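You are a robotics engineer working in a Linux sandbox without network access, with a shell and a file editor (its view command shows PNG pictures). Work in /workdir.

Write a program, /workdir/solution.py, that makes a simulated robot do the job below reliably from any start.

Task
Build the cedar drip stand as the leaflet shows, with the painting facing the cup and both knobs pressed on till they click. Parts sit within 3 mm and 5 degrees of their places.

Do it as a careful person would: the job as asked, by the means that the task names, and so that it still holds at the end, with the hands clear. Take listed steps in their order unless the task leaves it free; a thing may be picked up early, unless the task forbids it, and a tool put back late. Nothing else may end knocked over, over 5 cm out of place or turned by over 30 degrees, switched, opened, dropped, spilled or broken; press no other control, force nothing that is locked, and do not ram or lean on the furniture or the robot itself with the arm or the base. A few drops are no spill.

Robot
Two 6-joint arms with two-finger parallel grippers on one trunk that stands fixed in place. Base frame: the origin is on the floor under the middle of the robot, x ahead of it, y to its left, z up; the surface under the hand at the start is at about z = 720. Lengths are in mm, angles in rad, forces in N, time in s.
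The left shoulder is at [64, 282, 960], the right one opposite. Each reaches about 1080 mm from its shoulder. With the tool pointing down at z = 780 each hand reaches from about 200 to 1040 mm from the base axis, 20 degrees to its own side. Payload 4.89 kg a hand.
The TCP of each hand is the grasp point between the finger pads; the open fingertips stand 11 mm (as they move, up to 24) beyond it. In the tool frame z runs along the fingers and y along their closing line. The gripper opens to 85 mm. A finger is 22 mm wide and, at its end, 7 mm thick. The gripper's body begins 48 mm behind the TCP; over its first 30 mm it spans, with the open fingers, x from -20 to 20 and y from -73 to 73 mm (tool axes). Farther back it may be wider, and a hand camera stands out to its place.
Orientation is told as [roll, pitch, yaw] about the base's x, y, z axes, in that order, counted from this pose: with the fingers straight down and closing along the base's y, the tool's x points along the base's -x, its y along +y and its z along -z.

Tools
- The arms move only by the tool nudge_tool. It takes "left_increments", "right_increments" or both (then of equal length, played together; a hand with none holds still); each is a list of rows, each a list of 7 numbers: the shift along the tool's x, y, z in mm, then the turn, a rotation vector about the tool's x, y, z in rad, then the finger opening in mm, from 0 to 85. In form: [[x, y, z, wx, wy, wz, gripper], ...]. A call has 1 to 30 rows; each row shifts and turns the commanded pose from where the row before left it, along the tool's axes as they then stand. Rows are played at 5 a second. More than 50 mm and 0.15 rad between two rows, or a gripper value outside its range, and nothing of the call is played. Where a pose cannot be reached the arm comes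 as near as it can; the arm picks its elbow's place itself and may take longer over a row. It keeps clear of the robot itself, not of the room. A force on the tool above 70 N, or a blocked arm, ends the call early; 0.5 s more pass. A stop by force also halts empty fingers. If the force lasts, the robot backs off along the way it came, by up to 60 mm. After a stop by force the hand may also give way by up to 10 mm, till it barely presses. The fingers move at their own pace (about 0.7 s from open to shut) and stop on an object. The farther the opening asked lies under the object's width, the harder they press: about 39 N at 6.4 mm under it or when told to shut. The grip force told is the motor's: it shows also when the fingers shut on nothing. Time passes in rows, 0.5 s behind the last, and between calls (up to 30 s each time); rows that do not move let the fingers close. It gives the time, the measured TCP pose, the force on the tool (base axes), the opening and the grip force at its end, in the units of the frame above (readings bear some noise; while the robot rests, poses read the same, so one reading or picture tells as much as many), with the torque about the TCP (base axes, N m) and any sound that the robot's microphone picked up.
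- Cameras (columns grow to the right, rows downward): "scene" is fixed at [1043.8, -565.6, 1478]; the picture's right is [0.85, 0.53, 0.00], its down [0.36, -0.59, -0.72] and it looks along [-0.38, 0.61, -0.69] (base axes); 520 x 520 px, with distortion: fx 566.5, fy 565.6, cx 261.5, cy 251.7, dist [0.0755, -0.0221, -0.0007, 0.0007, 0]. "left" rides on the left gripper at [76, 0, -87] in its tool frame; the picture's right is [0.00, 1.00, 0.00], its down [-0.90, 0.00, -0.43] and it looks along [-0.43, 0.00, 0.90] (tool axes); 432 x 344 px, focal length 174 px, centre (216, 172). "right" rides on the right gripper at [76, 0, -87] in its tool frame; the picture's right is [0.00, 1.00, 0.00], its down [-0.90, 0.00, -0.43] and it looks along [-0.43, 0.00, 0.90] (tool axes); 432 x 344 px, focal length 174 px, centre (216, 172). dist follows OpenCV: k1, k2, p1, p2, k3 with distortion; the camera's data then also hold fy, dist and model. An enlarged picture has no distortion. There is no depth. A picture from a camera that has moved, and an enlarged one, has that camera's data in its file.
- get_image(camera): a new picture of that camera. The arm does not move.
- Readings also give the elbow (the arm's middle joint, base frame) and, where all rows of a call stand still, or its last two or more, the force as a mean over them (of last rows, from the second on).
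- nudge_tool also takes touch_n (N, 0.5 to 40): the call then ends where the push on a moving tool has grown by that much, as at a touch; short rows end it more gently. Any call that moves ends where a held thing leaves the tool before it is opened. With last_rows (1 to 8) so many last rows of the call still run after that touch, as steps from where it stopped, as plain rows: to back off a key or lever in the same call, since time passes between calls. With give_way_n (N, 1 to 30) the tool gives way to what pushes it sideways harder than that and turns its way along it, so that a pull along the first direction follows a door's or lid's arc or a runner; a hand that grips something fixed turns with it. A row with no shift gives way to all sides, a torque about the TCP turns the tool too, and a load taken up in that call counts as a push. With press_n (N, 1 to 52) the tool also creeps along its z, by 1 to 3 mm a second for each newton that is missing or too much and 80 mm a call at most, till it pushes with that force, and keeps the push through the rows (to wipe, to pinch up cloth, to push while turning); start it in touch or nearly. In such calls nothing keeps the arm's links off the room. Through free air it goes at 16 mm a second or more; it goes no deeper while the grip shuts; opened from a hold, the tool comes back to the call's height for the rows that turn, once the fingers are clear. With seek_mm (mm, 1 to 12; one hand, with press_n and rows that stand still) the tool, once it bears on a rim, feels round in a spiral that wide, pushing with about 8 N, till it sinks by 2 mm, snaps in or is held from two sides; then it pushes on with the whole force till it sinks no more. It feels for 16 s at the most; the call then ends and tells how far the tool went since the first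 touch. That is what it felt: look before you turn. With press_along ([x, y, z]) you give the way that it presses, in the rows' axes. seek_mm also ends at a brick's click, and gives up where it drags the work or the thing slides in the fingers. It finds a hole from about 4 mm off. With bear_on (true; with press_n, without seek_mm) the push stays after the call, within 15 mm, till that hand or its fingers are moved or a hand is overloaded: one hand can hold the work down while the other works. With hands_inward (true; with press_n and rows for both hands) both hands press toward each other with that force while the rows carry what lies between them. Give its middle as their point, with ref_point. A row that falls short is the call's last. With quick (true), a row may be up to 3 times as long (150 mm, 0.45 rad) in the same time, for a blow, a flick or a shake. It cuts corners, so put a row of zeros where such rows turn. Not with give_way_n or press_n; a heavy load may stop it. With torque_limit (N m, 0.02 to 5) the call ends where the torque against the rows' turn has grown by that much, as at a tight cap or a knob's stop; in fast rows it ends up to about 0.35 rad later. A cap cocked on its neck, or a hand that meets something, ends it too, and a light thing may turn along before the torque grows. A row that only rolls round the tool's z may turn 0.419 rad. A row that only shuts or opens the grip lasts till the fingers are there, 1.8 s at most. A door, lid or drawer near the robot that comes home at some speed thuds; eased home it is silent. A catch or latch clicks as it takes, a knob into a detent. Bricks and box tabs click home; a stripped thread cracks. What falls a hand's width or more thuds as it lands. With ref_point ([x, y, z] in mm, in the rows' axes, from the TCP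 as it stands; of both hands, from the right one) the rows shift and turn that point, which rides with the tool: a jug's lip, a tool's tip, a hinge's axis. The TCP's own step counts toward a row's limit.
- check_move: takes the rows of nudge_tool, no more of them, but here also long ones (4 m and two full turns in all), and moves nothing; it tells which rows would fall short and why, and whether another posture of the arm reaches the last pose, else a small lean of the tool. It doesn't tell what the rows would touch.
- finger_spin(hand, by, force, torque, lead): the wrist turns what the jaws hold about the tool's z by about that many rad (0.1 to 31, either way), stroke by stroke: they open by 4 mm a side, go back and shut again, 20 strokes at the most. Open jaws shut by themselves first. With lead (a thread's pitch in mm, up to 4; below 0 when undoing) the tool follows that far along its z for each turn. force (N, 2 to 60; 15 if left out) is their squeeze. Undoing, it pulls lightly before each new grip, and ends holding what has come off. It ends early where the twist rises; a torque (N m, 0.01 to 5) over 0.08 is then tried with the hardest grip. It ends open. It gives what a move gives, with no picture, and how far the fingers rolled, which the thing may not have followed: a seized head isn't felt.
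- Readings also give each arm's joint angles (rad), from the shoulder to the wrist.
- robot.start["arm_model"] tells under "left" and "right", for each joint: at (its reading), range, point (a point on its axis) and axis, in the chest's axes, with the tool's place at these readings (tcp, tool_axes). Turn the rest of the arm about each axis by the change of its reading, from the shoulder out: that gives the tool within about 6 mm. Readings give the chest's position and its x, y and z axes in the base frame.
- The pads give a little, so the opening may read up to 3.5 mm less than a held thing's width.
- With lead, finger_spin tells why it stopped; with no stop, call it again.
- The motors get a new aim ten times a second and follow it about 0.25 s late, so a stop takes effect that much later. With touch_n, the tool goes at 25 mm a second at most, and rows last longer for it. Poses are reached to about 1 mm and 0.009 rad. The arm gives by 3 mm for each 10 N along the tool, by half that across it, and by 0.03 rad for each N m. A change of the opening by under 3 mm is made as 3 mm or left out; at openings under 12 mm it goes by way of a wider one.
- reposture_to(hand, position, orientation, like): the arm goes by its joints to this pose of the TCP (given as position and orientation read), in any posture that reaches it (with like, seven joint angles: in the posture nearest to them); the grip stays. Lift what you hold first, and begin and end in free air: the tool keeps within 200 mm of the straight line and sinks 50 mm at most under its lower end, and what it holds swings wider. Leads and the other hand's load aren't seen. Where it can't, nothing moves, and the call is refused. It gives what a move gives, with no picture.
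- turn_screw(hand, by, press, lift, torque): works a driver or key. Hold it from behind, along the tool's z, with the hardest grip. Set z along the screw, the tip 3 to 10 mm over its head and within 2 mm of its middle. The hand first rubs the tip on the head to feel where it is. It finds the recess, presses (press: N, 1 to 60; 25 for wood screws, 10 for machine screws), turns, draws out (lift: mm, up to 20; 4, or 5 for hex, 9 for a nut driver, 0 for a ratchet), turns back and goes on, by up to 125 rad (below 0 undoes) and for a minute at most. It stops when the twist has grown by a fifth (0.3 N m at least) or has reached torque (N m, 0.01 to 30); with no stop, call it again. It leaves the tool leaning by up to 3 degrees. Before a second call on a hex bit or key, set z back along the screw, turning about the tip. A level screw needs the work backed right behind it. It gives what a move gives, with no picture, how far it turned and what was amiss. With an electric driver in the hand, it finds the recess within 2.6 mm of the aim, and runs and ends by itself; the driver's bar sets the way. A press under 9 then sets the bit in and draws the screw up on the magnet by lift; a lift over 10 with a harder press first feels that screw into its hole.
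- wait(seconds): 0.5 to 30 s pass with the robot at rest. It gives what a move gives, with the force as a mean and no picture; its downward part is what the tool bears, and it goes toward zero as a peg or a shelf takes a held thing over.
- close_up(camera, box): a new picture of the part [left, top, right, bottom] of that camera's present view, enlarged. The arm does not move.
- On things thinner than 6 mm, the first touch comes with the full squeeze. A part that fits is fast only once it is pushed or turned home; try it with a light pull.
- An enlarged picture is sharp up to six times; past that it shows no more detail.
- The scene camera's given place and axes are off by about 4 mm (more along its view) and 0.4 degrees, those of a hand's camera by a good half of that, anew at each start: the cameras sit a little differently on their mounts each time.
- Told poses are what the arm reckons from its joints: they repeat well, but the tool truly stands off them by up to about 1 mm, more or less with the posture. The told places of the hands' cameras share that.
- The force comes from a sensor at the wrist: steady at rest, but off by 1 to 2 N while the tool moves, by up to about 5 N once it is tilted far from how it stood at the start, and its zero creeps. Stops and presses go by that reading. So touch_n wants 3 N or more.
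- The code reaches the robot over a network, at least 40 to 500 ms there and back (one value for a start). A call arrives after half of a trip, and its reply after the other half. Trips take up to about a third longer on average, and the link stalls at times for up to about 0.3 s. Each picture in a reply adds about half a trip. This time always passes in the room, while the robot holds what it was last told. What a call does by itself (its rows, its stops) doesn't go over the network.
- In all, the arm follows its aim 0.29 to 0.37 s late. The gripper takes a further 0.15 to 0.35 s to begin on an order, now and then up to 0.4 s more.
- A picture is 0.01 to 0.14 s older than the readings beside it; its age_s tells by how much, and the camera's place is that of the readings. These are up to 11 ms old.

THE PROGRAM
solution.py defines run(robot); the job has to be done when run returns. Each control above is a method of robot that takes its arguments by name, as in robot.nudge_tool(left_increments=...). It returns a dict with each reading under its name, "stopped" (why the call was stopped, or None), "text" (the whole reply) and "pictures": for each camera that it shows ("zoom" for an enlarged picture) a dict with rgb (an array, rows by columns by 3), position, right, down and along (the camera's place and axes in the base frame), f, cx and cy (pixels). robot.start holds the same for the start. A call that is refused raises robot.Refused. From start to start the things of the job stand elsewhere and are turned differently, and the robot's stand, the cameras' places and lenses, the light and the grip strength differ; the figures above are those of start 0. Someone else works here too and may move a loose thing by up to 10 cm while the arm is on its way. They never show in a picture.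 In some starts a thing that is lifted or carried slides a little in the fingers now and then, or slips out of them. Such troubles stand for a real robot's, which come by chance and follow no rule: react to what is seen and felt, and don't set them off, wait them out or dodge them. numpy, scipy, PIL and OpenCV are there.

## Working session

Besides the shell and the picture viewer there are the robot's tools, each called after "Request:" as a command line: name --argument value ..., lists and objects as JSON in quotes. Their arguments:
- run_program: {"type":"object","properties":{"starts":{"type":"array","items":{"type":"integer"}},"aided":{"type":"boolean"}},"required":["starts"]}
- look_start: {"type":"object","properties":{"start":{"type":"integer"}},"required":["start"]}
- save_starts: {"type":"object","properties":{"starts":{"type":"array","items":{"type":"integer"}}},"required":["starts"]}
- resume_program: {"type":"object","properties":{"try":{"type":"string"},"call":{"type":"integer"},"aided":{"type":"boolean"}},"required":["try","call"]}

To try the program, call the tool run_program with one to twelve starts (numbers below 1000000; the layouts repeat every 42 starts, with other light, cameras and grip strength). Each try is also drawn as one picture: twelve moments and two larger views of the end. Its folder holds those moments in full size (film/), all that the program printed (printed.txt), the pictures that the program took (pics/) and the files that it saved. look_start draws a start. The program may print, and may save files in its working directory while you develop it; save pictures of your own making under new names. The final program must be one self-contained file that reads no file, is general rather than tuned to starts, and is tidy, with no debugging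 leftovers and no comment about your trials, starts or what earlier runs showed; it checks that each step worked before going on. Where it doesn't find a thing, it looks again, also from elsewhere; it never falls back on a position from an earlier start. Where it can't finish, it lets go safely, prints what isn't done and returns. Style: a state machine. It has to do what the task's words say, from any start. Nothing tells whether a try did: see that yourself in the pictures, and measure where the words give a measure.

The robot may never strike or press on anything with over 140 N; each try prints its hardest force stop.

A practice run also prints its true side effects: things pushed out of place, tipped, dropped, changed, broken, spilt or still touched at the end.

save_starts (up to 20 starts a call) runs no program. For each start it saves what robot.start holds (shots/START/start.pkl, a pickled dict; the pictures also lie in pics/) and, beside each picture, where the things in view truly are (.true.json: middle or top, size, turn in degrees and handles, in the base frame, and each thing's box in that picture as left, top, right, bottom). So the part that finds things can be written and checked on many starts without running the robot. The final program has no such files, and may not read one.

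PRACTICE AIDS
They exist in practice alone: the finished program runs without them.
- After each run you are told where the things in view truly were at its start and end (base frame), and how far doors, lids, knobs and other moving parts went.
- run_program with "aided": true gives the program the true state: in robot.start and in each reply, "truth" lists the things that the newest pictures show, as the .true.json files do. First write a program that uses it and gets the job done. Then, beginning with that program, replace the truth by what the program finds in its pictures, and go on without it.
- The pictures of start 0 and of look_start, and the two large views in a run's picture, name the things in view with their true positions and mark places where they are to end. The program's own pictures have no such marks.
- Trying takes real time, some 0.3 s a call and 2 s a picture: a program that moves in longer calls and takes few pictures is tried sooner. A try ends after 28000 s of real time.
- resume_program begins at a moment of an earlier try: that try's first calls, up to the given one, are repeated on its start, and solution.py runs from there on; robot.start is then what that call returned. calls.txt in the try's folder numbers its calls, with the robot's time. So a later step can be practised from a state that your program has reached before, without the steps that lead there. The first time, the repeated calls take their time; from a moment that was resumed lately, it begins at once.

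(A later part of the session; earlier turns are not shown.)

```bash
cd /workdir; cat src/80_builder.py
```

```text
# ---------------------------------------------------------------- the job

MOST_SETBACKS, MOST_GRASPS = 8, 8
PROBES = [np.zeros(3)] * 2 + [about(EZ, 144 * k) @ EX * 2.2 for k in range(5)]
LEAN = 22.0
PAD_BALLS = np.array([(0, y, z, 11.0) for y in (-30, -15, 0, 15, 30) for z in (-3, 13)])


class Builder:
    """The state machine. Each state is a method that returns the next state, or None at the end.

    part    the part at hand
    plan    how it is being moved; `seat` is the plan's goal in the stand's frame
    hold    its pose in the tool's frame, while it is held; `source` is where it was taken from
    given   the plan and the hold of the arm that holds the part out, while the other one takes it
    trick   the scoop or the slide by which the part is got at where no grasp will do
    escape  a pose to which the working hand can retreat in a straight line, while it is among things
    """

    def __init__(self, robot):
        readings = dict(robot.start)
        self.troubles = Setback, robot.Refused
        self.bench = Bench([Arm(robot, name, readings) for name in HANDS])
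        self.lookout = Lookout(self.bench)
        self.part = self.plan = self.seat = self.hold = self.source = self.given = self.escape = self.trick = None
        self.setbacks = self.misses = self.probes = self.inspections = 0

    def run(self):
        state = self.start
        while state:
            try:
                state = state()
            except self.troubles as trouble:
                print(f"setback with the {self.part.name if self.part else 'bench'}: {trouble}")
                self.setbacks += 1
                state = self.recover if self.setbacks <= MOST_SETBACKS else self.give_up

    # ---- helpers

    @property
    def arm(self):
        return self.plan.arm

    @property
    def due(self):
        return next((part for part in self.bench.parts if not part.done), None)

    @property
    def goal(self):
        return self.bench.base.T @ self.seat if self.plan.mating else self.plan.goal

    @property
    def standoff(self):
        """The height from which the held part comes down to its goal."""
        if self.plan.mating:
            return self.part.kind.entry + STANDOFF
        return 0.0 if self.plan.aloft else self.bench.lift(self.part, self.goal)

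    @property
    def short(self):
        """How far the held part is above its goal."""
        return (self.arm.T @ self.hold)[2, 3] - self.goal[2, 3]

    @property
    def lowest(self):
        """The height of the held part's lowest corner."""
        return apply(self.arm.T @ self.hold, self.part.kind.corners)[:, 2].min()

    @property
    def clicked(self):
        """Whether a click was heard since the part was taken."""
        return any(arm.heard_click for arm in self.bench.arms)

    def adopt(self, plan):
        self.plan = plan
        self.seat = inv(self.bench.base.T) @ plan.goal if plan.mating else None

    def tool_goal(self, height=0.0):
        """The tool's pose that brings the held part this far above its goal."""
        return raised(self.goal @ inv(self.hold), height)

    def present_pick(self):
        grasp = self.plan.grasp
        return [(self.arm, Grasp(inv(self.hold), grasp.width, 0.0, (grasp.opening - grasp.width) / 2), 0.0)]

    def way_back(self):
        return Plan(self.arm, self.plan.grasp, self.source, 0.0, False, final=False)

    def way_on(self, direct=True):
        """A plan for the part as it is held now: to its seat, or to be taken anew, or at the worst back."""
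        bench, part = self.bench, self.part
        part.T, picks = self.arm.T @ self.hold, self.present_pick()
        if part is self.due:
            plan = (direct and bench.plan(part, picks, bench.seats(part), True)) or bench.indirect(part, picks)
        else:
            plan = bench.stopover(part, picks)
        return plan or bench.stopover(part, picks, last=False) or self.way_back()

    def begin(self, plan):
        """Make ready to put a hand on the part."""
        bench = self.bench
        self.adopt(plan)
        self.lookout.fresh, self.misses = False, 0
        for arm in bench.arms:
            arm.heard_click = False
        if not bench.giver:
            bench.park(bench.other(plan.arm))
            self.source = self.part.T

    def check_hold(self):
        if not self.arm.grips:
            raise Setback("it has slipped out of the fingers")

    def glide(self, T, touch=5.0, step=2.5):
        """Go straight to T slowly; tells whether something was touched on the way."""
        return bool(self.arm.play([T], step=step, touch_n=touch)["stopped"])

    def way_ahead(self):
        """The room that the working arm needs to set its part down and back off."""
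        arm, P = self.arm, self.tool_goal()
        poses = [raised(P, h) for h in np.linspace(0, self.standoff, 3)] + [backed(P, APPROACH)]
        joints = [arm.kinematics.joints(T, 0.0) for T in poses]
        return sum((arm.solids_at(q, self.plan.grasp.opening) for q in joints if q is not None), Solids()).grown(15.0)

    def fit_in_fingers(self, views, spread):
        """Fit the held part, which may have slid between the pads and turned about the line through them."""
        kind, grip = self.part.kind, inv(self.hold)
        axes, spin, down = grip[:3, :3], kind.freedom[:, None], unit(-self.arm.T[2, :3] * (1, 0, 1) + 1e-6)
        subject = self.bench.subject(self.part)

        def slid(drops, angles):
            holds = [pose(about(EY, angle), down * drop) @ self.hold for drop in drops for angle in angles]
            starts = [self.arm.T @ hold for hold in holds if kind.shape.solids.placed(hold).room(PAD_BALLS) < 4]
            return subject.fit(views, axes * (9, 4, 9) * spread, spin * axes * (3, 9, 5) * spread, grip[:3, 3], starts)

        found = subject.fit(views, 3.0, spin * axes * 2.0, grip[:3, 3]).unless(slid([0], vec(0, -12, 12) * spread))
        if found.share < 0.65:
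            found = found.unless(slid((0, 15, 30, 45), (0, -15, 15, -32, 32)))
        if kind.round and len(views) > 1:
            found = subject.cast_about(views, found, 15.0, kind.middle)
        if kind is KINDS["panel"] and len(views) > 1:
            turned = [found.T @ twin for twin in kind.twins[2::2]]
            found = found.unless(subject.fit(views, 3.0, 2.0, kind.middle, turned))
        return found

    def glance_at_hold(self, spread=0.6):
        """See by the hand's own camera how the part lies in the fingers."""
        part, arm = self.part, self.arm
        part.T = arm.T @ self.hold
        view = self.lookout.picture(arm, Sight(apply(part.T, part.kind.corners), 20.0, [self.bench.subject(part)]))
        found = self.fit_in_fingers([view], spread)
        if found.good:
            self.hold = inv(arm.T) @ found.T

    def measure_hold(self, rough, anew=False):
        """See the held part and the stand in the same pictures, and so where the one is to the other.

        Tells whether two views agree on that.
        """
        bench, part, arm, kind = self.bench, self.part, self.arm, self.part.kind
        part.T = arm.T @ self.hold
        points = np.vstack([apply(part.T, kind.corners if rough else kind.joint),
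                            apply(raised(self.goal, kind.entry - 12), kind.joint)])
        sight = Sight(points, 18.0 if rough else 12.0, [bench.subject(part), bench.stand()])
        views = self.lookout.two_views(sight, [bench.other(arm)], 35.0, self.way_ahead(), anew)
        views = self.lookout.anchor(views, sight.centre, 6.0 if rough else 2.0)
        self.check_hold()
        if not views:
            raise Setback("the stand is not where it was")
        if self.lookout.strike_off(views, 1.5):
            raise Setback(f"the {self.due.name} has left its place")
        found = self.fit_in_fingers(views, 1.0)
        if not rough:
            fine = bench.subject(part).fit(views, 2.0, kind.freedom, kind.joint.mean(0))
            found = fine.unless(found) if fine.good else found
        if not found.good:
            raise Setback("it is not made out in the fingers")
        self.hold, part.T = inv(arm.T) @ found.T, found.T
        return len(views) > 1 and all(bench.subject(part).discord(view, kind.joint.mean(0)) < 1.0 for view in views)

    def settle_hold(self):
        """Measure the hold finely, and again from other places while the views disagree."""
        for attempt in range(3):
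            if self.measure_hold(rough=False, anew=attempt > 0):
                break
            self.lookout.vary()

    def misfit(self, part, views, proud=0.0):
        """How far a part is off its seat in these views, in tolerances, and its fit."""
        kind, part.T = part.kind, self.bench.base.T @ part.seat
        angles = 3, 3, 0.01 if kind.round else 3
        found = self.bench.subject(part).fit(views, (4, 4, 4 + proud / 2), angles, kind.middle)
        sunk = raised(found.T, -np.clip(found.T[2, 3] - part.T[2, 3], 0, proud))
        distance, degrees = gap(*(T @ pose(p=kind.middle) for T in (sunk, part.T)))
        return max(distance / 2.5, degrees / (8.0 if proud else 4.0)), found

    def sits(self, part, proud=0.0):
        """Whether the part is seen in its seat, or up to `proud` above; in doubt it is looked at from elsewhere."""
        bench = self.bench
        for attempt in range(3):
            part.T = bench.base.T @ part.seat
            sight = Sight(apply(part.T, part.kind.corners), 16.0, [bench.subject(part), bench.stand(part)])
            views = self.lookout.two_views(sight, [bench.other(self.arm), self.arm], 40.0, anew=attempt > 0)
            views = self.lookout.anchor(views, sight.centre, 5.0, part)
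            offset, found = self.misfit(part, views, proud)
            if found.good:
                part.T = found.T
                if offset < 1:
                    self.lookout.strike_off(views, 1.5)
                    return True
            self.lookout.vary()
        return False

    # ---- states

    def start(self):
        """Look over the table and choose where the stand is to be built."""
        bench, lookout = self.bench, self.lookout
        for arm in bench.arms:
            arm.play([raised(arm.aim, max(1070 - arm.aim[2, 3], 0))], FULL_OPEN)
        lookout.survey(bench.arms)
        if not lookout.find_fixtures():
            raise Setback("the trays are not found")
        lookout.place_parts(bench.parts)
        for part in bench.small_parts():
            any(lookout.examine(part, guess) for guess in lookout.guesses(part))
        bench.choose_site()
        return self.next_step

    def next_step(self):
        self.part = self.bench.in_the_way() or self.due
        return self.locate if self.part else self.inspect

    def locate(self):
        """Find the part: where it was last seen, else wherever new wide pictures suggest."""
        part, lookout = self.part, self.lookout
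        if part.T is not None and lookout.examine(part, part.T):
            return self.choose_way
        if not lookout.fresh:
            lookout.survey(self.bench.arms)
        if any(lookout.examine(part, guess) for guess in lookout.guesses(part, thorough=True)):
            return self.choose_way
        raise Setback("it is not found")

    def choose_way(self):
        """Straight to its seat, else by a stop on the way; a part that is not due is only put aside."""
        bench, part, seen, self.trick = self.bench, self.part, self.part.T, None
        if part.grasped > part.excused and bench.nearly_seated(part):
            part.excused = part.grasped
            return self.press if part.kind is KINDS["knob"] else self.check
        if part.grasped >= MOST_GRASPS:
            return self.give_up
        plan = part is self.due and bench.direct_or_twin(part)
        if not plan or (plan.cost > 4 and part.kind.round and part.grasped < 3):
            plan = cheapest([plan, bench.indirect(part)])
        if plan:
            self.adopt(plan)
            return self.grasp if part.T is seen else self.locate
        self.trick = best_scoop(bench, part) if part.kind is KINDS["panel"] else None
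        if self.trick:
            return self.scoop
        self.trick = best_slide(bench, part) if part.kind in (KINDS["panel"], KINDS["base"]) else None
        if self.trick:
            return self.slide
        if part is self.due:
            hindrance = bench.hindrance(part)
            if hindrance:
                self.part = hindrance
                return self.locate
            plan = bench.makeshift(part)
            if plan:
                self.adopt(plan)
                return self.grasp
        raise Setback("no grasp is found for it")

    def grasp(self):
        bench, part, arm, grasp = self.bench, self.part, self.arm, self.plan.grasp
        G = part.T @ grasp.start
        self.begin(self.plan)
        bench.go(arm, backed(G, APPROACH), grasp.opening)
        subject = bench.subject(part)
        view = self.lookout.picture(arm, Sight(apply(part.T, part.kind.corners), 12.0, [subject]))
        found = subject.fit([view], 2.0, 1.0, part.kind.middle)
        self.escape = arm.aim
        if found.count > 40 and (not found.good or gap(found.T @ grasp.start, G)[0] > 4):
            raise Setback("it is no longer where it was")
        part.grasped += 1
        if part is bench.base:
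            if not self.glide(raised(G, -8), 3.0) or abs(arm.T[2, 3] - G[2, 3] + 4) > 3:
                raise Setback("the fingers do not meet its top face")
            arm.play([raised(arm.aim, arm.T[2, 3] + 3.5 - arm.aim[2, 3])])
        elif self.glide(G, step=4.0) and gap(arm.T, G)[0] > 3:
            raise Setback("the fingers meet something on their way to it")
        arm.set_fingers(grasp.width - 9)
        if abs(arm.opening - grasp.width + 1) > 4:
            raise Setback("the fingers do not shut on it as they should")
        self.hold = inv(grasp.T)
        return self.lift

    def slide(self):
        """Slide the part under the fingertips to a place where it can be taken."""
        bench, part, (arm, poses, end) = self.bench, self.part, self.trick
        self.begin(Plan(arm, Grasp(SAME, 0.0, 0.0, 10.0), end, 0.0, False))
        bench.go(arm, raised(poses[0], APPROACH), self.plan.grasp.opening)
        part.grasped, self.escape = part.grasped + 1, arm.aim
        if not self.glide(raised(poses[0], -6), 3.0) or gap(arm.T, poses[0])[0] > 7:
            raise Setback("the fingers do not meet its face")
        for a, b in zip(poses, poses[1:]):
            arm.press([shifted(arm.aim, (b - a)[:3, 3])], 10.0)
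        arm.play([raised(arm.aim, APPROACH)], step=12.0)
        part.T, self.escape = end, None
        return self.locate

    def scoop(self):
        """Get a pad under the flat panel's edge and shut the fingers on it."""
        bench, part, (arm, scoop) = self.bench, self.part, self.trick
        start, end = scoop.entry
        self.begin(Plan(arm, scoop.grasp, part.T, 0.0, False, final=False))
        bench.go(arm, raised(start, APPROACH), scoop.opening)
        part.grasped, self.escape = part.grasped + 1, arm.aim
        above = self.glide(start, 3.0) * (arm.T[2, 3] - start[2, 3] + 0.4)
        if above > 3:
            raise Setback("the fingertip does not get under it")
        arm.play([raised(start, above), raised(end, above)], step=2.0, touch_n=8.0)
        arm.set_fingers(0.0)
        self.hold = inv(scoop.grasp.T)
        self.source = raised(arm.aim @ self.hold, scoop.swing)
        arm.play([raised(arm.aim, scoop.swing)], step=3.0, touch_n=15.0)
        return self.lift

    def lift(self):
        """Take the part up from where it lies, or let the hand that held it out go."""
        bench, giver = self.bench, self.bench.giver
        if giver:
            self.escape, self.given = None, None
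            giver.set_fingers(giver.opening + 16)
            giver.play([backed(giver.aim, APPROACH)], step=12.0)
            bench.giver = None
            bench.park(giver)
        else:
            self.escape = raised(self.arm.aim, bench.lift(self.part, self.source))
            self.arm.play([self.escape], step=12.0)
        self.check_hold()
        lowest = self.lowest
        self.glance_at_hold(1.5 if self.trick else 0.6)
        if not giver and self.lowest < lowest - 5:
            self.arm.play([raised(self.arm.aim, lowest - self.lowest)], step=12.0)
        if self.trick:
            self.part.T = self.arm.T @ self.hold
            self.adopt(bench.indirect(self.part, self.present_pick()) or self.way_on())
        return self.carry

    def carry(self):
        bench, part, arm = self.bench, self.part, self.arm
        part.T, self.escape, self.probes = None, None, 0
        bench.go(arm, self.tool_goal(self.standoff), None, moved_balls(self.hold, part.kind.balls), part is bench.base)
        self.check_hold()
        self.escape = arm.aim
        return self.align if self.plan.mating else self.hold_out if self.plan.aloft else self.set_down

    def hold_out(self):
        """Let the other hand look at the part in this one's fingers, and choose how to take it over."""
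        bench, part = self.bench, self.part
        bench.giver, self.given, self.escape = self.arm, (self.plan, self.hold), None
        self.glance_at_hold()
        if not self.lookout.examine(part, self.arm.T @ self.hold):
            raise Setback("it is not made out in the fingers")
        self.check_hold()
        self.given = self.plan, inv(self.arm.T) @ part.T
        plan = bench.direct(part, part.T) or bench.indirect(part)
        if not plan or part.grasped >= MOST_GRASPS:
            raise Setback("the other hand cannot take it over")
        self.adopt(plan)
        self.hold = self.trick = None
        return self.grasp

    def set_down(self):
        self.glance_at_hold()
        if self.part.kind is KINDS["panel"]:
            slide = self.hold @ self.plan.grasp.T
            self.hold = pose(turn(turn_of(slide[:3, :3]) * EY), slide[:3, 3] * (1, 0, 1)) @ inv(self.plan.grasp.T)
        for probe in PROBES[1:]:
            self.glide(shifted(self.tool_goal(self.standoff), probe / 2), step=6.0)
            self.glide(shifted(self.tool_goal(-6), probe / 2), 4.0)
            self.check_hold()
            if self.short < 6:
                return self.release
        self.bench.blocked.append(self.goal[:3, 3])
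        self.misses += 2
        raise Setback("something is in the way where it is to be set down")

    def align(self):
        """Bring the held part true over its seat, by sight."""
        bench, part = self.bench, self.part
        self.measure_hold(rough=True)
        if max(gap(inv(self.hold), self.plan.grasp.T)) > 5:
            goals = [self.goal @ at(0, 0, 0, spin) for spin in sorted(part.kind.spins, key=lambda a: abs(wrap(a)))]
            plan = bench.plan(part, self.present_pick(), goals, True, 0.0)
            if plan:
                plan.final = self.plan.final
            self.adopt(plan or self.way_on())
            return self.carry
        self.arm.play([self.tool_goal(self.standoff)], step=20.0)
        self.escape = self.arm.aim
        if self.glide(self.tool_goal(part.kind.hover), step=4.0):
            self.check_hold()
            raise Setback("it meets something above its seat")
        self.settle_hold()
        return self.insert

    def lean_in(self, aside):
        """Lead the panel into the grooves, leaning till its lower edge finds them; tells whether that worked."""
        bench, arm = self.bench, self.arm

        def leaning(side, share, across, height):
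            edge = pose(about(EX, -side * share * LEAN), vec(0, side * across, POST_LENGTH + height) + aside)
            return self.goal @ edge @ at(0, -3 * side, 0) @ inv(self.hold)

        bench.park(bench.other(arm))
        around = bench.obstacles(arm, [self.part])
        side = min((1, -1), key=lambda s: arm.ease([leaning(s, k, 1.2, 5) for k in (0.5, 1)], arm.opening, around))
        arm.play([leaning(side, share, 1.2, 5) for share in np.linspace(0, 1, 5)])
        arm.reach(leaning(side, 1, 1.2, 2))
        self.glide(leaning(side, 1, 1.2, -5), 3.0, 1.0)
        depth = apply(inv(self.goal) @ arm.T @ self.hold, (0, 3 * side, 0))[2] - POST_LENGTH
        righting = [leaning(side, 1 - t, 4.5 + 0.9 * t, depth + 0.6 - 2.5 * t) for t in np.linspace(0, 1, 12)]
        if arm.play(righting, step=4.0, touch_n=5.0)["stopped"]:
            return False
        self.glide(leaning(side, 0, 5, -10), step=2.0)
        return self.short < POST_LENGTH - 7 and not self.glide(leaning(side, 0, 3, -30), step=3.0)

    def enter(self, aside):
        """Bring the part to the mouth of its seat; tells whether it may be pushed on from there.

        The top board is tried very lightly: it would wedge on one pin if it were pushed onto the other.
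        """
        kind = self.part.kind
        if kind is KINDS["panel"]:
            return self.lean_in(0.6 * aside)
        self.arm.reach(shifted(self.tool_goal(kind.entry + 2), aside))
        return kind is not KINDS["top"] or not self.glide(raised(self.arm.aim, -10), 3.0, 1.0)

    def insert(self):
        """Lower the part into its seat; where it stands on the rim, lift it, look again and try beside."""
        arm, kind = self.arm, self.part.kind
        inside = kind.entry - 2.0
        home = 4.0 if kind is KINDS["knob"] else min(inside, 1.8)
        for touch in (6.0, 10.0, 15.0) if self.enter(PROBES[self.probes]) else ():
            self.check_hold()
            self.glide(raised(arm.aim, arm.T[2, 3] - arm.aim[2, 3] - self.short - 5), touch)
            if not home < self.short < inside:
                break
        self.check_hold()
        if self.short < min(inside, max(6.0, kind.entry / 6)):
            return self.release
        self.probes += 1
        if self.probes == len(PROBES):
            raise Setback("it does not go into its seat")
        arm.play([raised(arm.aim, kind.hover - self.short), self.tool_goal(kind.hover)], step=6.0)
        self.lookout.vary()
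        self.settle_hold()
        return self.insert

    def release(self):
        arm, part = self.arm, self.part
        part.T, self.hold, self.escape = arm.T @ self.hold, None, backed(arm.aim, APPROACH)
        arm.set_fingers(self.plan.grasp.opening)
        arm.play([self.escape], step=12.0)
        self.escape = None
        if not self.plan.final:
            return self.recover if self.misses else self.next_step
        return self.press if part.kind is KINDS["knob"] else self.check

    def press(self):
        """Push the knob down with the shut fingertips, harder and harder, till it clicks."""
        bench, part = self.bench, self.part
        if not self.sits(part, proud=7.0):
            raise Setback("it is not on its pin")
        ball, options = apply(part.T, (0, 0, KNOB_HEIGHT - BALL_RADIUS)), []
        obstacles = {arm: bench.obstacles(arm, [part], parked=True) for arm in bench.arms}
        for arm, tilt, azimuth, roll in itertools.product(
                bench.arms, (0, 10, 20, 30), range(0, 360, 45), range(0, 360, 90)):
            R = frame(*slanted(azimuth, tilt)) @ about(EZ, roll)
            T = pose(R, ball - R[:, 2] * (BALL_RADIUS + fingertip(0)))
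            cost = tilt / 15 + arm.ease([raised(T, 30), raised(T, -12)], 0.0, obstacles[arm])
            if cost < np.inf:
                options.append((cost + 0.03 * abs(arm.kinematics.joints(T) - arm.joints).max(), arm, T))
        if not options:
            raise Setback("no hand can press it")
        _, arm, T = min(options, key=lambda option: option[0])
        self.plan.arm = arm
        bench.park(bench.other(arm))
        bench.go(arm, raised(T, 30), 0.0)
        self.escape = arm.aim
        if not self.glide(raised(T, -8), 4.0):
            raise Setback("the fingertips do not meet it")
        for force in (20.0, 35.0, 52.0, 52.0):
            arm.press([arm.aim] * 10, force)
            if self.clicked:
                break
        arm.play([self.escape], step=12.0)
        self.escape = None
        return self.check

    def check(self):
        """See whether the part sits where it should."""
        bench, part = self.bench, self.part
        if part is bench.base:
            if not self.lookout.examine(part, part.T):
                raise Setback("it is lost from sight")
            distance, degrees = gap(part.T, bench.site)
            if distance < 8 and degrees < 4 and tilt_of(part.T) < 1.5:
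                part.T, part.done = at(*part.T[:2, 3], TABLE + BASE_HEIGHT, yaw_of(part.T)), True
        elif not self.sits(part):
            raise Setback("it does not sit in its place")
        elif part.kind is KINDS["knob"] and not self.clicked and (inv(bench.base.T @ part.seat) @ part.T)[2, 3] > 1.1:
            raise Setback("it has not clicked")
        else:
            part.done = True
        if part.done:
            self.setbacks = 0
        return self.next_step

    def inspect(self):
        """Look the finished stand over once more."""
        bench = self.bench
        loose = [part for part in bench.parts if part.kind.colour != "cedar"]
        front = apply(bench.base.T, corners((-70, 70), (-90, 30), (0, 200)))
        sight = Sight(front, 10.0, [bench.subject(part) for part in loose])
        views = self.lookout.anchor(self.lookout.two_views(sight, bench.arms, 30.0), sight.centre, 6.0)
        if not views:
            raise Setback("the stand is not where it was")
        self.lookout.strike_off(views, 1.5)
        for part in loose:
            offset, found = self.misfit(part, views)
            part.done = (found.good and offset < 1) or self.sits(part)
        self.inspections += 1
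        if self.due:
            return self.next_step if self.inspections < 3 else self.give_up
        return self.finish

    def finish(self):
        for arm in self.bench.arms:
            self.bench.park(arm)
        print("the drip stand is built")
        return None

    def retreat(self):
        """Take the working hand out from among the things, with its part if it still has it."""
        if self.escape is not None:
            if self.hold is None and self.arm.opening < self.plan.grasp.opening - 3:
                self.arm.set_fingers(max(self.arm.opening + 12, self.plan.grasp.opening))
            self.arm.play([self.escape], step=8.0)
            self.escape = None
        if self.given:
            (self.plan, self.hold), self.given = self.given, None
            self.bench.park(self.bench.other(self.arm))
        self.bench.giver = None
        if self.hold is not None:
            self.hold, self.part.T = (self.hold, self.arm.T @ self.hold) if self.arm.grips else (None, None)

    def recover(self):
        """Get clear and take stock. A part that is still held is tried once more, then set down."""
        bench, lookout = self.bench, self.lookout
        self.retreat()
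        lookout.vary()
        if bench.site is None:
            return self.start
        lookout.survey(bench.arms if self.hold is None else [bench.other(self.arm)])
        if bench.base.done:
            lookout.find_stand()
            lookout.strike_off(lookout.overview, 3.0)
        if self.hold is None:
            lookout.place_parts([part for part in bench.parts if not part.done and part is not self.part])
            return self.next_step
        lookout.fresh = False
        self.misses += 1
        overtaken = self.due is not self.part and (self.plan.final or self.plan.aloft)
        if overtaken:
            lookout.place_parts([self.due])
        if overtaken or self.plan.aloft or self.misses > 2:
            self.adopt(self.way_on(direct=self.misses <= 2))
        return self.carry

    def give_up(self):
        """Set down what is held, take the hands away and tell what is left to do."""
        with contextlib.suppress(*self.troubles):
            self.retreat()
            if self.hold is not None:
                self.adopt(self.way_back())
                with contextlib.suppress(*self.troubles):
                    self.carry()
                self.glide(raised(self.arm.aim, TABLE - self.arm.aim[2, 3]), 4.0)
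                self.release()
        for arm in self.bench.arms:
            with contextlib.suppress(*self.troubles):
                self.bench.park(arm)
        print("not done:", ", ".join(part.name for part in self.bench.parts if not part.done) or "the last look")
        return None


def run(robot):
    Builder(robot).run()
```

```bash
cd /workdir; cat src/60_bench.py
```

```text
# ---------------------------------------------------------------- planning

APPROACH, STANDOFF = 55.0, 35.0
SHOULDER = np.eye(6)[1]


class Route:
    """The search for a free way of an arm, with its load, from where it is to a set of joints."""

    ROW = vec(0.05, 0.05, 0.06, 0.11, 0.11, 0.12)

    def __init__(self, arm, end, obstacles, load):
        self.arm, self.start, self.end = arm, arm.joints, end
        self.around = max(arm.opening, arm.grip), obstacles, load
        self.ends = [(arm.kinematics.chain(q)[0][:3, 3], arm.room(q, *self.around)) for q in (self.start, end)]

    def clear(self, q, margin):
        """Whether the arm keeps the margin here; near a tight end of the way it needs less."""
        point = self.arm.kinematics.chain(q)[0][:3, 3]
        needed = min(margin, *(room - 1.5 + 0.15 * np.linalg.norm(point - end) for end, room in self.ends))
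        return point[0] > 300 and self.arm.room(q, *self.around) > needed

    def leg(self, a, b, density=1):
        return np.linspace(a, b, density * (int((abs(b - a) / self.ROW).max()) + 1) + 1)[1:]

    def free(self, a, b, margin):
        return all(self.clear(q, margin) for q in RANDOM.permutation(self.leg(a, b, 2)))

    def rows(self, stations):
        """The joints row by row, with a halt at each corner."""
        return [q for a, b in zip(stations, stations[1:]) for q in (*self.leg(a, b), b)][:-1]

    def first_free(self, ways, margins):
        for margin, vias in itertools.product(margins, ways):
            stations = [self.start, *vias, self.end]
            legs = zip(stations, stations[1:])
            if all(q is not None for q in vias) and all(self.free(a, b, margin) for a, b in legs):
                return self.rows(stations)
        return None

    def low(self):
        """Close over the table, if need be by a place where there is room to turn; or None."""
        kinematics, ways = self.arm.kinematics, [[]]
        first, last = (kinematics.chain(q)[0] for q in (self.start, self.end))
        for height, out, aside in itertools.product((0, 10, 25, 45), (0, 25, 50, 80, 120), (0, -30, 30)):
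            middle = last[:3, 3] + (out, aside, height)
            turning = [pose(T[:3, :3], middle) for T in (first, last)]
            ways.append([kinematics.joints(T) for T in (raised(first, height), *turning, raised(last, height))])
        return self.first_free(ways, (4.0,))

    def plain(self):
        """Straight there, or with the arm lifted on the way; None where neither is free."""
        lifts = [(a, b) for lift in (0.02, 0.06, 0.13, 0.23, 0.36, 0.5)
                 for a, b in ((lift, lift / 8), (lift / 8, lift), (lift, lift))]
        arches = [[self.start + a * SHOULDER, self.end + b * SHOULDER] for a, b in lifts]
        return self.first_free([[]] + arches, (30, 14))

    def winding(self, margin=10.0):
        """The shortest free way through stations that are strewn at random, or None."""
        kinematics, nodes = self.arm.kinematics, [self.start, self.end]
        for share, spread in zip(RANDOM.uniform(-0.5, 1.5, 300).clip(0, 1), RANDOM.uniform(0.3, 4.0, 300)):
            detour = spread * (RANDOM.normal(size=6) * self.ROW + 0.1 * SHOULDER)
            q = self.start + share * (self.end - self.start) + detour
            if kinematics.joints(kinematics.chain(q)[0]) is not None and self.clear(q, margin):
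                nodes.append(q)
        lengths, known = np.linalg.norm((np.array(nodes)[:, None] - nodes) / self.ROW, axis=2) ** 1.15 + 4, set()
        for _ in range(500):
            before, way = csgraph.dijkstra(lengths, indices=1, return_predecessors=True)[1], [0]
            while way[-1] != 1 and before[way[-1]] >= 0:
                way.append(before[way[-1]])
            for a, b in sorted(set(zip(way, way[1:])) - known):
                if not self.free(nodes[a], nodes[b], margin):
                    lengths[a, b] = lengths[b, a] = 0
                    break
                known.add((a, b))
            else:
                return self.rows([nodes[i] for i in way]) or None
        return None


class Plan:
    """Which arm takes a part, by which grasp, and the pose in which it sets the part down.

    `mating` tells that the goal is in the stand, `final` that the part stays there,
    `aloft` that the part is not set down but held out there to the other hand.
    """

    def __init__(self, arm, grasp, goal, cost, mating, final=True, aloft=False):
        self.arm, self.grasp, self.goal, self.cost = arm, grasp, goal, cost
        self.mating, self.final, self.aloft = mating, final, aloft


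def cheapest(plans):
    return min(filter(None, plans), key=lambda plan: plan.cost, default=None)


class Bench:
    """What stands on the table, and how the arms can get about among it.

    `giver` is the arm that holds a part out to the other one, if any does;
    `blocked` holds the places at which something unseen kept a part from being set down.
    """

    def __init__(self, arms):
        self.arms, self.giver, self.blocked = arms, None, []
        self.parts = leaflet_steps()
        self.base = self.parts[0]
        self.fixtures, self.bounds = Solids(), Solids.box((150, 1500), (-1200, 1200), (TABLE - 100, TABLE))
        self.middle, self.table, self.trays, self.bare_wood, self.site = None, None, [], None, None

    def furnish(self, trays, wood):
        """Put in the table as far as `wood` shows it, the trays, and their rails, slot and holder, and the leaflet."""
        right, left = self.trays = sorted(trays, key=lambda T: T[1, 3])
        self.middle = raised(blend(right, left, 0.5), -TRAY_HEIGHT)
        x, y, _ = apply(inv(self.middle), np.insert(CELLS, 2, TABLE, 1)).T
        edge = -510 - 60 * np.mean(wood.ravel()[(abs(x) < 150) & (abs(y + 540) < 30)] > 0.5)
        self.table = Solids.box((-365, 415), (edge, 560), (-40, 0), self.middle)
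        self.fixtures = (TRAY.solids.placed(right) + TRAY.solids.placed(left)
                         + Solids.box((-47, -37), (-107, 7), (0, 8), right)
                         + Solids.box((62, 72), (-107, 7), (0, 8), right)
                         + Solids.box((-101, -19), (61, 79), (0, 10), right)
                         + Solids.box((10, 130), (-60, -52), (0, 12), left)
                         + Solids.box((10, 130), (52, 60), (0, 12), left)
                         + Solids.box((-136, -44), (-111, -19), (0, HOLDER_HEIGHT), left)
                         + LEAFLET.solids.placed(self.middle @ at(-155, 0, 0)))
        self.bounds += Solids.box((-400, 700), (560, 1200), (0, 200), self.middle)
        self.bounds += Solids.box((-100, 700), (620, 1200), (0, 390), self.middle)

    @property
    def stand_pose(self):
        return self.base.T if self.base.done else self.site

    def other(self, arm):
        return self.arms[1 - self.arms.index(arm)]

    def things(self, without=()):
        return sum((p.solids() for p in self.parts if p.T is not None and p not in without), self.fixtures)

    def obstacles(self, arm, without=(), parked=False, ground=None, graze=0.0):
        """All that the arm has to keep clear of; things on the table may be grazed by so much."""
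        other = self.other(arm)
        theirs = other.solids_at(other.park, FULL_OPEN) if parked else other.solids()
        if other is self.giver and not parked:
            return self.beside(other, other.joints, other.opening + 16, without)
        return (ground or self.bounds) + self.things(without).grown(-graze) + theirs.grown(25.0)

    def beside(self, giver, q, opening, without):
        """The obstacles for an arm that works close to the other one, which is at these joints."""
        links = giver.kinematics.link_solids(q).grown(10.0)
        return self.bounds + self.things(without) + giver.solids_at(q, opening).grown(3.0) + links

    def subject(self, part):
        return Subject(part.kind.shape, part.T, self.things([part]))

    def stand(self, without=None):
        """The cedar pieces that are built in so far, as one subject in the base's frame."""
        shape = Shape("cedar", 4.0)
        pieces = [p for p in self.parts if p.done and p.kind.colour == "cedar" and p is not without]
        for part in pieces:
            shape.join(part.kind.shape, part.seat)
        return Subject(shape, self.base.T, self.things(pieces))

    def move_stand(self, T):
        for part in self.parts:
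            if part.done:
                part.T = T @ part.seat

    def twins(self, part):
        return [p for p in self.parts if p.kind is part.kind and p is not part and not p.done]

    def seats(self, part):
        if part is self.base:
            return [self.site]
        return [self.stand_pose @ part.seat @ at(0, 0, 0, spin) for spin in part.kind.spins]

    def possible(self, part, T, slack):
        """Whether the part can be at T: in a place that is made for it, or not sunk into what stands firm."""
        homes = [self.trays[tray] @ store for tray, store in part.kind.stores]
        homes += [self.base.T @ p.seat for p in self.parts if p.kind is part.kind and self.base.done]
        firm = self.bounds + self.things([p for p in self.parts if p is part or not p.done])
        sunk = firm.distances(apply(T, part.kind.balls[:, :3])).min(0) < -slack
        return sunk.mean() < 0.25 or any(gap(T, home)[0] < 15 for home in homes)

    def nearly_seated(self, part):
        """Whether the part has come to lie in its seat, as far as a first look can tell."""
        distance, degrees = min((gap(part.T, seat) for seat in self.seats(part)), key=sum)
        return distance < 7 and degrees < 12 and self.base.done

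    def lift(self, part, T):
        """How far a part has to go straight up from T; more where it sticks in the stand."""
        seats = [self.base.T @ p.seat for p in self.parts[1:] if p.kind is part.kind and self.base.done]
        inside = [S[2, 3] - T[2, 3] + part.kind.entry + 25 for S in seats if np.hypot(*(S - T)[:2, 3]) < 15]
        return max([part.kind.lift] + inside)

    def taking(self, part, arm, grasp, T, obstacles, lift):
        """The cost of coming up to the part at T, shutting the fingers on it and lifting it."""
        G = T @ grasp.start
        cost = arm.ease([G, backed(G, APPROACH / 2), backed(G, APPROACH)], grasp.opening, obstacles)
        if cost == np.inf or part.kind.shape.solids.room(moved_balls(grasp.T, arm.balls_at(grasp.width)[1])) < -3.2:
            return np.inf
        return max(cost, arm.ease([G, raised(G, lift / 2), raised(G, lift)], grasp.width, obstacles))

    def picks(self, part, T, graze=0.0):
        """The (arm, grasp, cost) by which the part can be taken from T, the better grasps first."""
        arms = [(arm, self.obstacles(arm, [part], not self.giver, graze=graze))
                for arm in self.arms if arm is not self.giver]
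        lift = 0.0 if self.giver else self.lift(part, T)
        for grasp, (arm, around) in itertools.product(part.kind.grasps, arms):
            cost = self.taking(part, arm, grasp, T, around, lift)
            if cost < np.inf:
                yield arm, grasp, grasp.cost + cost

    def placing(self, arm, grasp, P, height, obstacles):
        """The cost of coming down to the tool pose P from this height, letting go and backing off."""
        cost = arm.ease([P, backed(P, APPROACH / 2), backed(P, APPROACH)], grasp.opening, obstacles)
        if cost < np.inf:
            way_down = [raised(P, h) for h in np.linspace(height, 0, 2 + int(height / 30))]
            cost = max(cost, arm.ease(way_down, grasp.width, obstacles))
        return cost + max(P[2, 2] + 0.6, 0)

    def plan(self, part, picks, goals, mating, enough=0.3):
        """The cheapest way found to bring the part to one of the goals, or None.

        The base has to stay level close over the table, so a leaning hand only shifts it.
        """
        height = part.kind.entry + STANDOFF if mating else part.kind.lift
        obstacles = {arm: self.obstacles(arm, [part], parked=True) for arm in self.arms}
        best, known = Plan(None, None, None, np.inf, mating), {}
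        for arm, grasp, cost in picks:
            if grasp.cost + enough > best.cost:
                break
            for goal in goals:
                if part is self.base and grasp.cost and abs(wrap(yaw_of(goal) - yaw_of(part.T))) > 10:
                    continue
                P = goal @ grasp.T
                key = arm, (np.round(P * (50, 50, 50, 1)) + 0.0).tobytes()
                if key not in known:
                    known[key] = self.placing(arm, grasp, P, height, obstacles[arm])
                if cost + known[key] < best.cost:
                    best = Plan(arm, grasp, goal, cost + known[key], mating)
        return best if best.arm else None

    def direct(self, part, T, enough=0.3):
        """A plan that takes the part from T straight to its seat."""
        return self.plan(part, self.picks(part, T), self.seats(part), part is not self.base, enough)

    def direct_or_twin(self, part, enough=0.3):
        """A direct plan, if need be after the part has changed roles with one of its kind."""
        def swap(twin):
            if part.kind.round:
                part.seat, twin.seat = twin.seat, part.seat
            else:
                part.T, twin.T = twin.T, part.T

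        plan = self.direct(part, part.T, enough)
        for twin in self.twins(part):
            if not plan and twin.T is not None and not self.giver:
                swap(twin)
                plan = self.direct(part, part.T, enough)
                if not plan:
                    swap(twin)
        return plan

    def small_parts(self):
        return [part for part in self.parts if part.kind.round and part.T is not None and not part.done]

    def stand_space(self):
        return Solids.box((-85, 85), (-70, 70), (-20, 200), self.stand_pose)

    @contextlib.contextmanager
    def imagining(self):
        """What is noted about the parts within this block is forgotten after it."""
        saved = [(part.T, part.done) for part in self.parts]
        try:
            yield
        finally:
            for part, (T, done) in zip(self.parts, saved):
                part.T, part.done = T, done

    @contextlib.contextmanager
    def at_turn_of(self, part):
        """Within this block the parts that come before this one's kind count as built in."""
        with self.imagining():
            for earlier in itertools.takewhile(lambda other: other.kind is not part.kind, self.parts):
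                earlier.T, earlier.done = self.stand_pose @ earlier.seat, True
            yield

    def cut_off(self, part):
        """Whether the stand, as it will be at this part's turn, would make it much harder to take."""
        now = min((cost for _, _, cost in self.picks(part, part.T)), default=np.inf)
        with self.at_turn_of(part):
            return not any(cost < now + 2.5 for _, _, cost in self.picks(part, part.T))

    def in_the_way(self):
        """A small part that has to be put aside before the stand is begun: on its site, or cut off by it."""
        for part in [] if self.base.done else self.small_parts():
            if self.stand_space().distances(apply(part.T, part.kind.middle[None])).min() < 70:
                return part
            if not part.grasped and self.cut_off(part) and self.indirect(part):
                return part
        return None

    def hindrance(self, part):
        """A small part without which this one could be built in."""
        for other in self.small_parts():
            if other is not part and gap(other.T, part.T)[0] < 250:
                T, other.T = other.T, None
                plan = self.direct(part, part.T, 0.6) or self.indirect(part)
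                other.T = T
                if plan:
                    return other
        return None

    def free_spots(self, part):
        """Bare places on the table and the trays, away from the stand, the roomiest first."""
        flat = GRID[::6, ::6].reshape(-1, 2)
        level = np.where(self.bare_wood[::6, ::6].ravel() > 0.8, TABLE, np.nan)
        for tray in self.trays:
            edge = (abs(apply(inv(tray), np.insert(flat, 2, 0, 1))[:, :2]) - (155, 120)).max(1)
            level = np.where(edge < -45, TABLE + TRAY_HEIGHT, np.where(edge < 45, np.nan, level))
        spots = np.column_stack([flat, level])[np.isfinite(level)]
        away = (self.things([part]) + self.bounds + self.stand_space().grown(30)).distances(spots + EZ * 45)
        away = np.where(abs(away - 45) < 0.5, np.inf, away).min(0)
        reach = np.min([np.hypot(*(spots - arm.kinematics.foot)[:, :2].T) for arm in self.arms], 0)
        inland = (self.table.halves - abs(self.table.local(spots)[0]) - (90, 130, 0))[:, :2].min(1)
        way, chosen = np.hypot(*(spots - part.T[:3, 3])[:, :2].T), []
        worth = np.minimum(away, 130) + 0.6 * np.minimum(inland, 130) - 0.3 * abs(reach - 620) - 0.1 * way
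        for i in np.argsort(-worth):
            apart = all(np.linalg.norm(spots[i] - spot) > 80 for spot in chosen + self.blocked)
            if away[i] > 50 and inland[i] > 0 and apart:
                chosen.append(spots[i])
        return chosen[:14]

    def stops(self, part, on_table=True):
        """Where the part can be set down to be taken anew, as (alike poses, mating)."""
        kind, around = part.kind, self.things([part])

        def roomy(poses):
            return (T for T in poses if around.room(moved_balls(raised(T, 3), kind.balls)) > 2)

        if part is self.base:
            for T in roomy(pose(about(EZ, yaw_of(part.T)), self.site[:3, 3] + EX * out) for out in (30, 50, 10)):
                yield [T], False
        elif kind is KINDS["post"]:
            for twin in self.twins(part):
                yield self.seats(twin), True
        spots = self.free_spots(part) if on_table and kind is not KINDS["panel"] else []
        for spot, rest in itertools.product(spots, kind.rests):
            centred = shifted(rest, -apply(rest, kind.middle) * (1, 1, 0))
            poses = [at(*spot, yaw) @ centred for yaw in range(0, 360, 15)]
            if kind.round and tilt_of(rest) < 1:
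                yield poses, False
            else:
                for T in roomy(poses[::2]):
                    yield [T @ at(0, 0, 0, spin) for spin in kind.spins], False

    def stopover(self, part, picks, on_table=True, last=True):
        """The first leg of a way by which the part is set down and taken anew, or None.

        If it is to be the `last` stop, the part has to get from there straight to its seat.
        """
        giver, self.giver, found = self.giver, None, []
        for goals, mating in self.stops(part, on_table) if picks else []:
            first = self.plan(part, picks, goals, mating, 0.6)
            with self.at_turn_of(part):
                second = first and (self.direct(part, part.kind.levelled(first.goal), 0.6) if last else first)
            if second:
                first.cost, first.final = first.cost + second.cost + 1.0, False
                found.append(first)
                if second.cost < 3 or len(found) == 12:
                    break
        self.giver = giver
        return cheapest(found)

    def offers(self, part, arm, grasp):
        """Poses in which the arm can hold the part out, each with the obstacles for the other arm."""
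        around, load = self.obstacles(arm, [part], parked=True), moved_balls(inv(grasp.T), part.kind.balls)
        for tilt, azimuth, roll in itertools.product((55, 72, 35), (60, 85, 35), range(0, 360, 30)):
            R = frame(*slanted(180 + arm.kinematics.side * azimuth, tilt)) @ about(EZ, roll) @ grasp.T[:3, :3].T
            T = pose(R, apply(self.middle, (170, 0, 220)) - R @ part.kind.middle)
            P = T @ grasp.T
            if arm.ease([P, backed(P, APPROACH)], grasp.opening, around, load) < 0.3:
                yield T, self.beside(arm, arm.kinematics.joints(P), grasp.width + 16, [part])

    def handover(self, part, picks, finals, twice):
        """The first leg of a way by which the part goes to the other hand, or there and back, or None.

        `finals` holds for each arm the grasps with which it can build the part in.
        """
        rounds = 3 if twice else 16
        for arm, grasp, cost in sorted(picks, key=lambda pick: pick[2] + RANDOM.random()):
            taker, hand = self.other(arm), arm.hand(grasp.width + 16).placed(grasp.T)
            untried = finals[taker] if not twice else RANDOM.permutation(part.kind.grasps)[:120] if finals[arm] else []
            untried = [g for g in untried if hand.room(moved_balls(g.T, np.vstack(taker.balls_at(g.opening)))) > 8]
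            rounds -= bool(untried)
            for T, around in self.offers(part, arm, grasp) if untried and rounds >= 0 else []:
                for onward in [g for g in untried if self.taking(part, taker, g, T, around, 0.0) < 0.45]:
                    if not twice or self.handover(part, [(taker, onward, 0.0)], finals, False):
                        return Plan(arm, grasp, T, cost, False, final=False, aloft=True)
                    untried.remove(onward)
        return None

    def indirect(self, part, picks=None):
        """The first leg of a way by which the part comes into a grasp that it can be built in with, or None."""
        picks, seats = picks or list(self.picks(part, part.T)), self.seats(part)
        if part.kind.round or part is self.base:
            return self.stopover(part, picks)
        finals = {arm: [g for g in part.kind.grasps if picks and self.plan(part, [(arm, g, 0.0)], seats, True)]
                  for arm in self.arms}
        return (self.stopover(part, picks, on_table=False) or self.handover(part, picks, finals, False)
                or self.stopover(part, picks) or self.handover(part, picks, finals, True))

    def makeshift(self, part):
        """A plan that at least takes the part to a better place, the hand brushing past things if need be; or None."""
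        for graze in (0.0, 3.0, 6.0, 10.0):
            picks = list(self.picks(part, part.T, graze))
            plan = picks and (self.plan(part, picks, self.seats(part), part is not self.base)
                              or (graze and self.indirect(part, picks)) or self.stopover(part, picks, last=False))
            if plan:
                return plan
        return None

    def sites(self):
        """Poses for the base between the trays, its front away from the right arm, the handiest first."""
        toward = self.middle[:3, 3] - self.arms[1].kinematics.foot
        handy = np.degrees(np.arctan2(toward[1], toward[0])) + 188 - yaw_of(self.middle)
        for swing, space in sorted(itertools.product(range(-40, 41, 8), (16, 44)), key=lambda o: abs(o[0]) + o[1] / 2):
            yaw = handy + swing
            depth = 85 * abs(np.cos(rad(yaw))) + 70 * abs(np.sin(rad(yaw)))
            yield self.middle @ at(depth + space - 155, 0, BASE_HEIGHT, yaw)

    def rehearse(self, site, limit):
        """The cost of building the stand at this site, as far as it stays under the limit."""
        lining = moved_balls(site, self.base.kind.balls)
        total = sum(1.0 for part in self.small_parts() if part.solids().room(lining) < 55)
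        with self.imagining():
            self.base.T, self.base.done = site, True
            for part in self.parts[1:]:
                if part.T is not None and part.kind is not KINDS["knob"] and total < limit:
                    plan = self.direct_or_twin(part, 0.6) or self.stopover(part, list(self.picks(part, part.T)), False)
                    total += plan.cost if plan else 3.0 if part.kind.round else 6.0
                part.T, part.done = site @ part.seat, True
        return total

    def choose_site(self):
        """Settle where the stand is built, and which post goes first and into which mortise."""
        first, second = (part for part in self.parts if part.kind is KINDS["post"])
        options = itertools.product(self.sites(), itertools.permutations((first.seat, second.seat)),
                                    itertools.permutations((first.T, second.T)))
        best, chosen = np.inf, None
        for option in options:
            site, (first.seat, second.seat), (first.T, second.T) = option
            cost = self.rehearse(site, best)
            if cost < best:
                best, chosen = cost - 0.2, option
        self.site, (first.seat, second.seat), (first.T, second.T) = chosen

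    def travel(self, arm, ends, load=NO_LOAD, low=False, keep_off=Solids()):
        """Bring an arm to the first of these sets of joints that has a free way; tells whether one has."""
        obstacles = self.obstacles(arm) + keep_off
        routes = [Route(arm, q, obstacles, load) for q in ends if q is not None]
        searches = [Route.low] * low + [Route.plain, Route.winding]
        joints = next(filter(None, (search(route) for search in searches for route in routes)), None)
        if joints is not None and abs(joints[-1] - arm.joints).max() > 0.004:
            stopped = arm.play([arm.kinematics.chain(q)[0] for q in joints], step=49.0, angle=0.145)["stopped"]
            if stopped:
                raise Setback(f"the {arm.name} arm was stopped on its way: {stopped}")
        return joints is not None

    def go(self, arm, T, opening=None, *how):
        """Travel to a pose; the fingers are first set to the opening, where there is room for that."""
        if opening is not None and arm.room(arm.joints, opening, self.obstacles(arm)) < 5:
            self.park(arm)
        if opening is not None:
            arm.set_fingers(opening)
        if not self.travel(arm, [arm.kinematics.joints(T, 0.0)], *how):
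            raise Setback(f"the {arm.name} arm finds no free way")
        if gap(arm.T, T)[0] > 8 and (arm.play([T], step=20.0)["stopped"] or gap(arm.T, T)[0] > 8):
            raise Setback(f"the {arm.name} arm falls short of its aim")

    def park(self, arm):
        """Take the arm out of the way, and the other one first if that is free and hinders it."""
        other = self.other(arm)
        if not self.travel(arm, [arm.park]):
            if other.grips or not self.travel(other, [other.park]) or not self.travel(arm, [arm.park]):
                raise Setback(f"the {arm.name} arm finds no free way")
```

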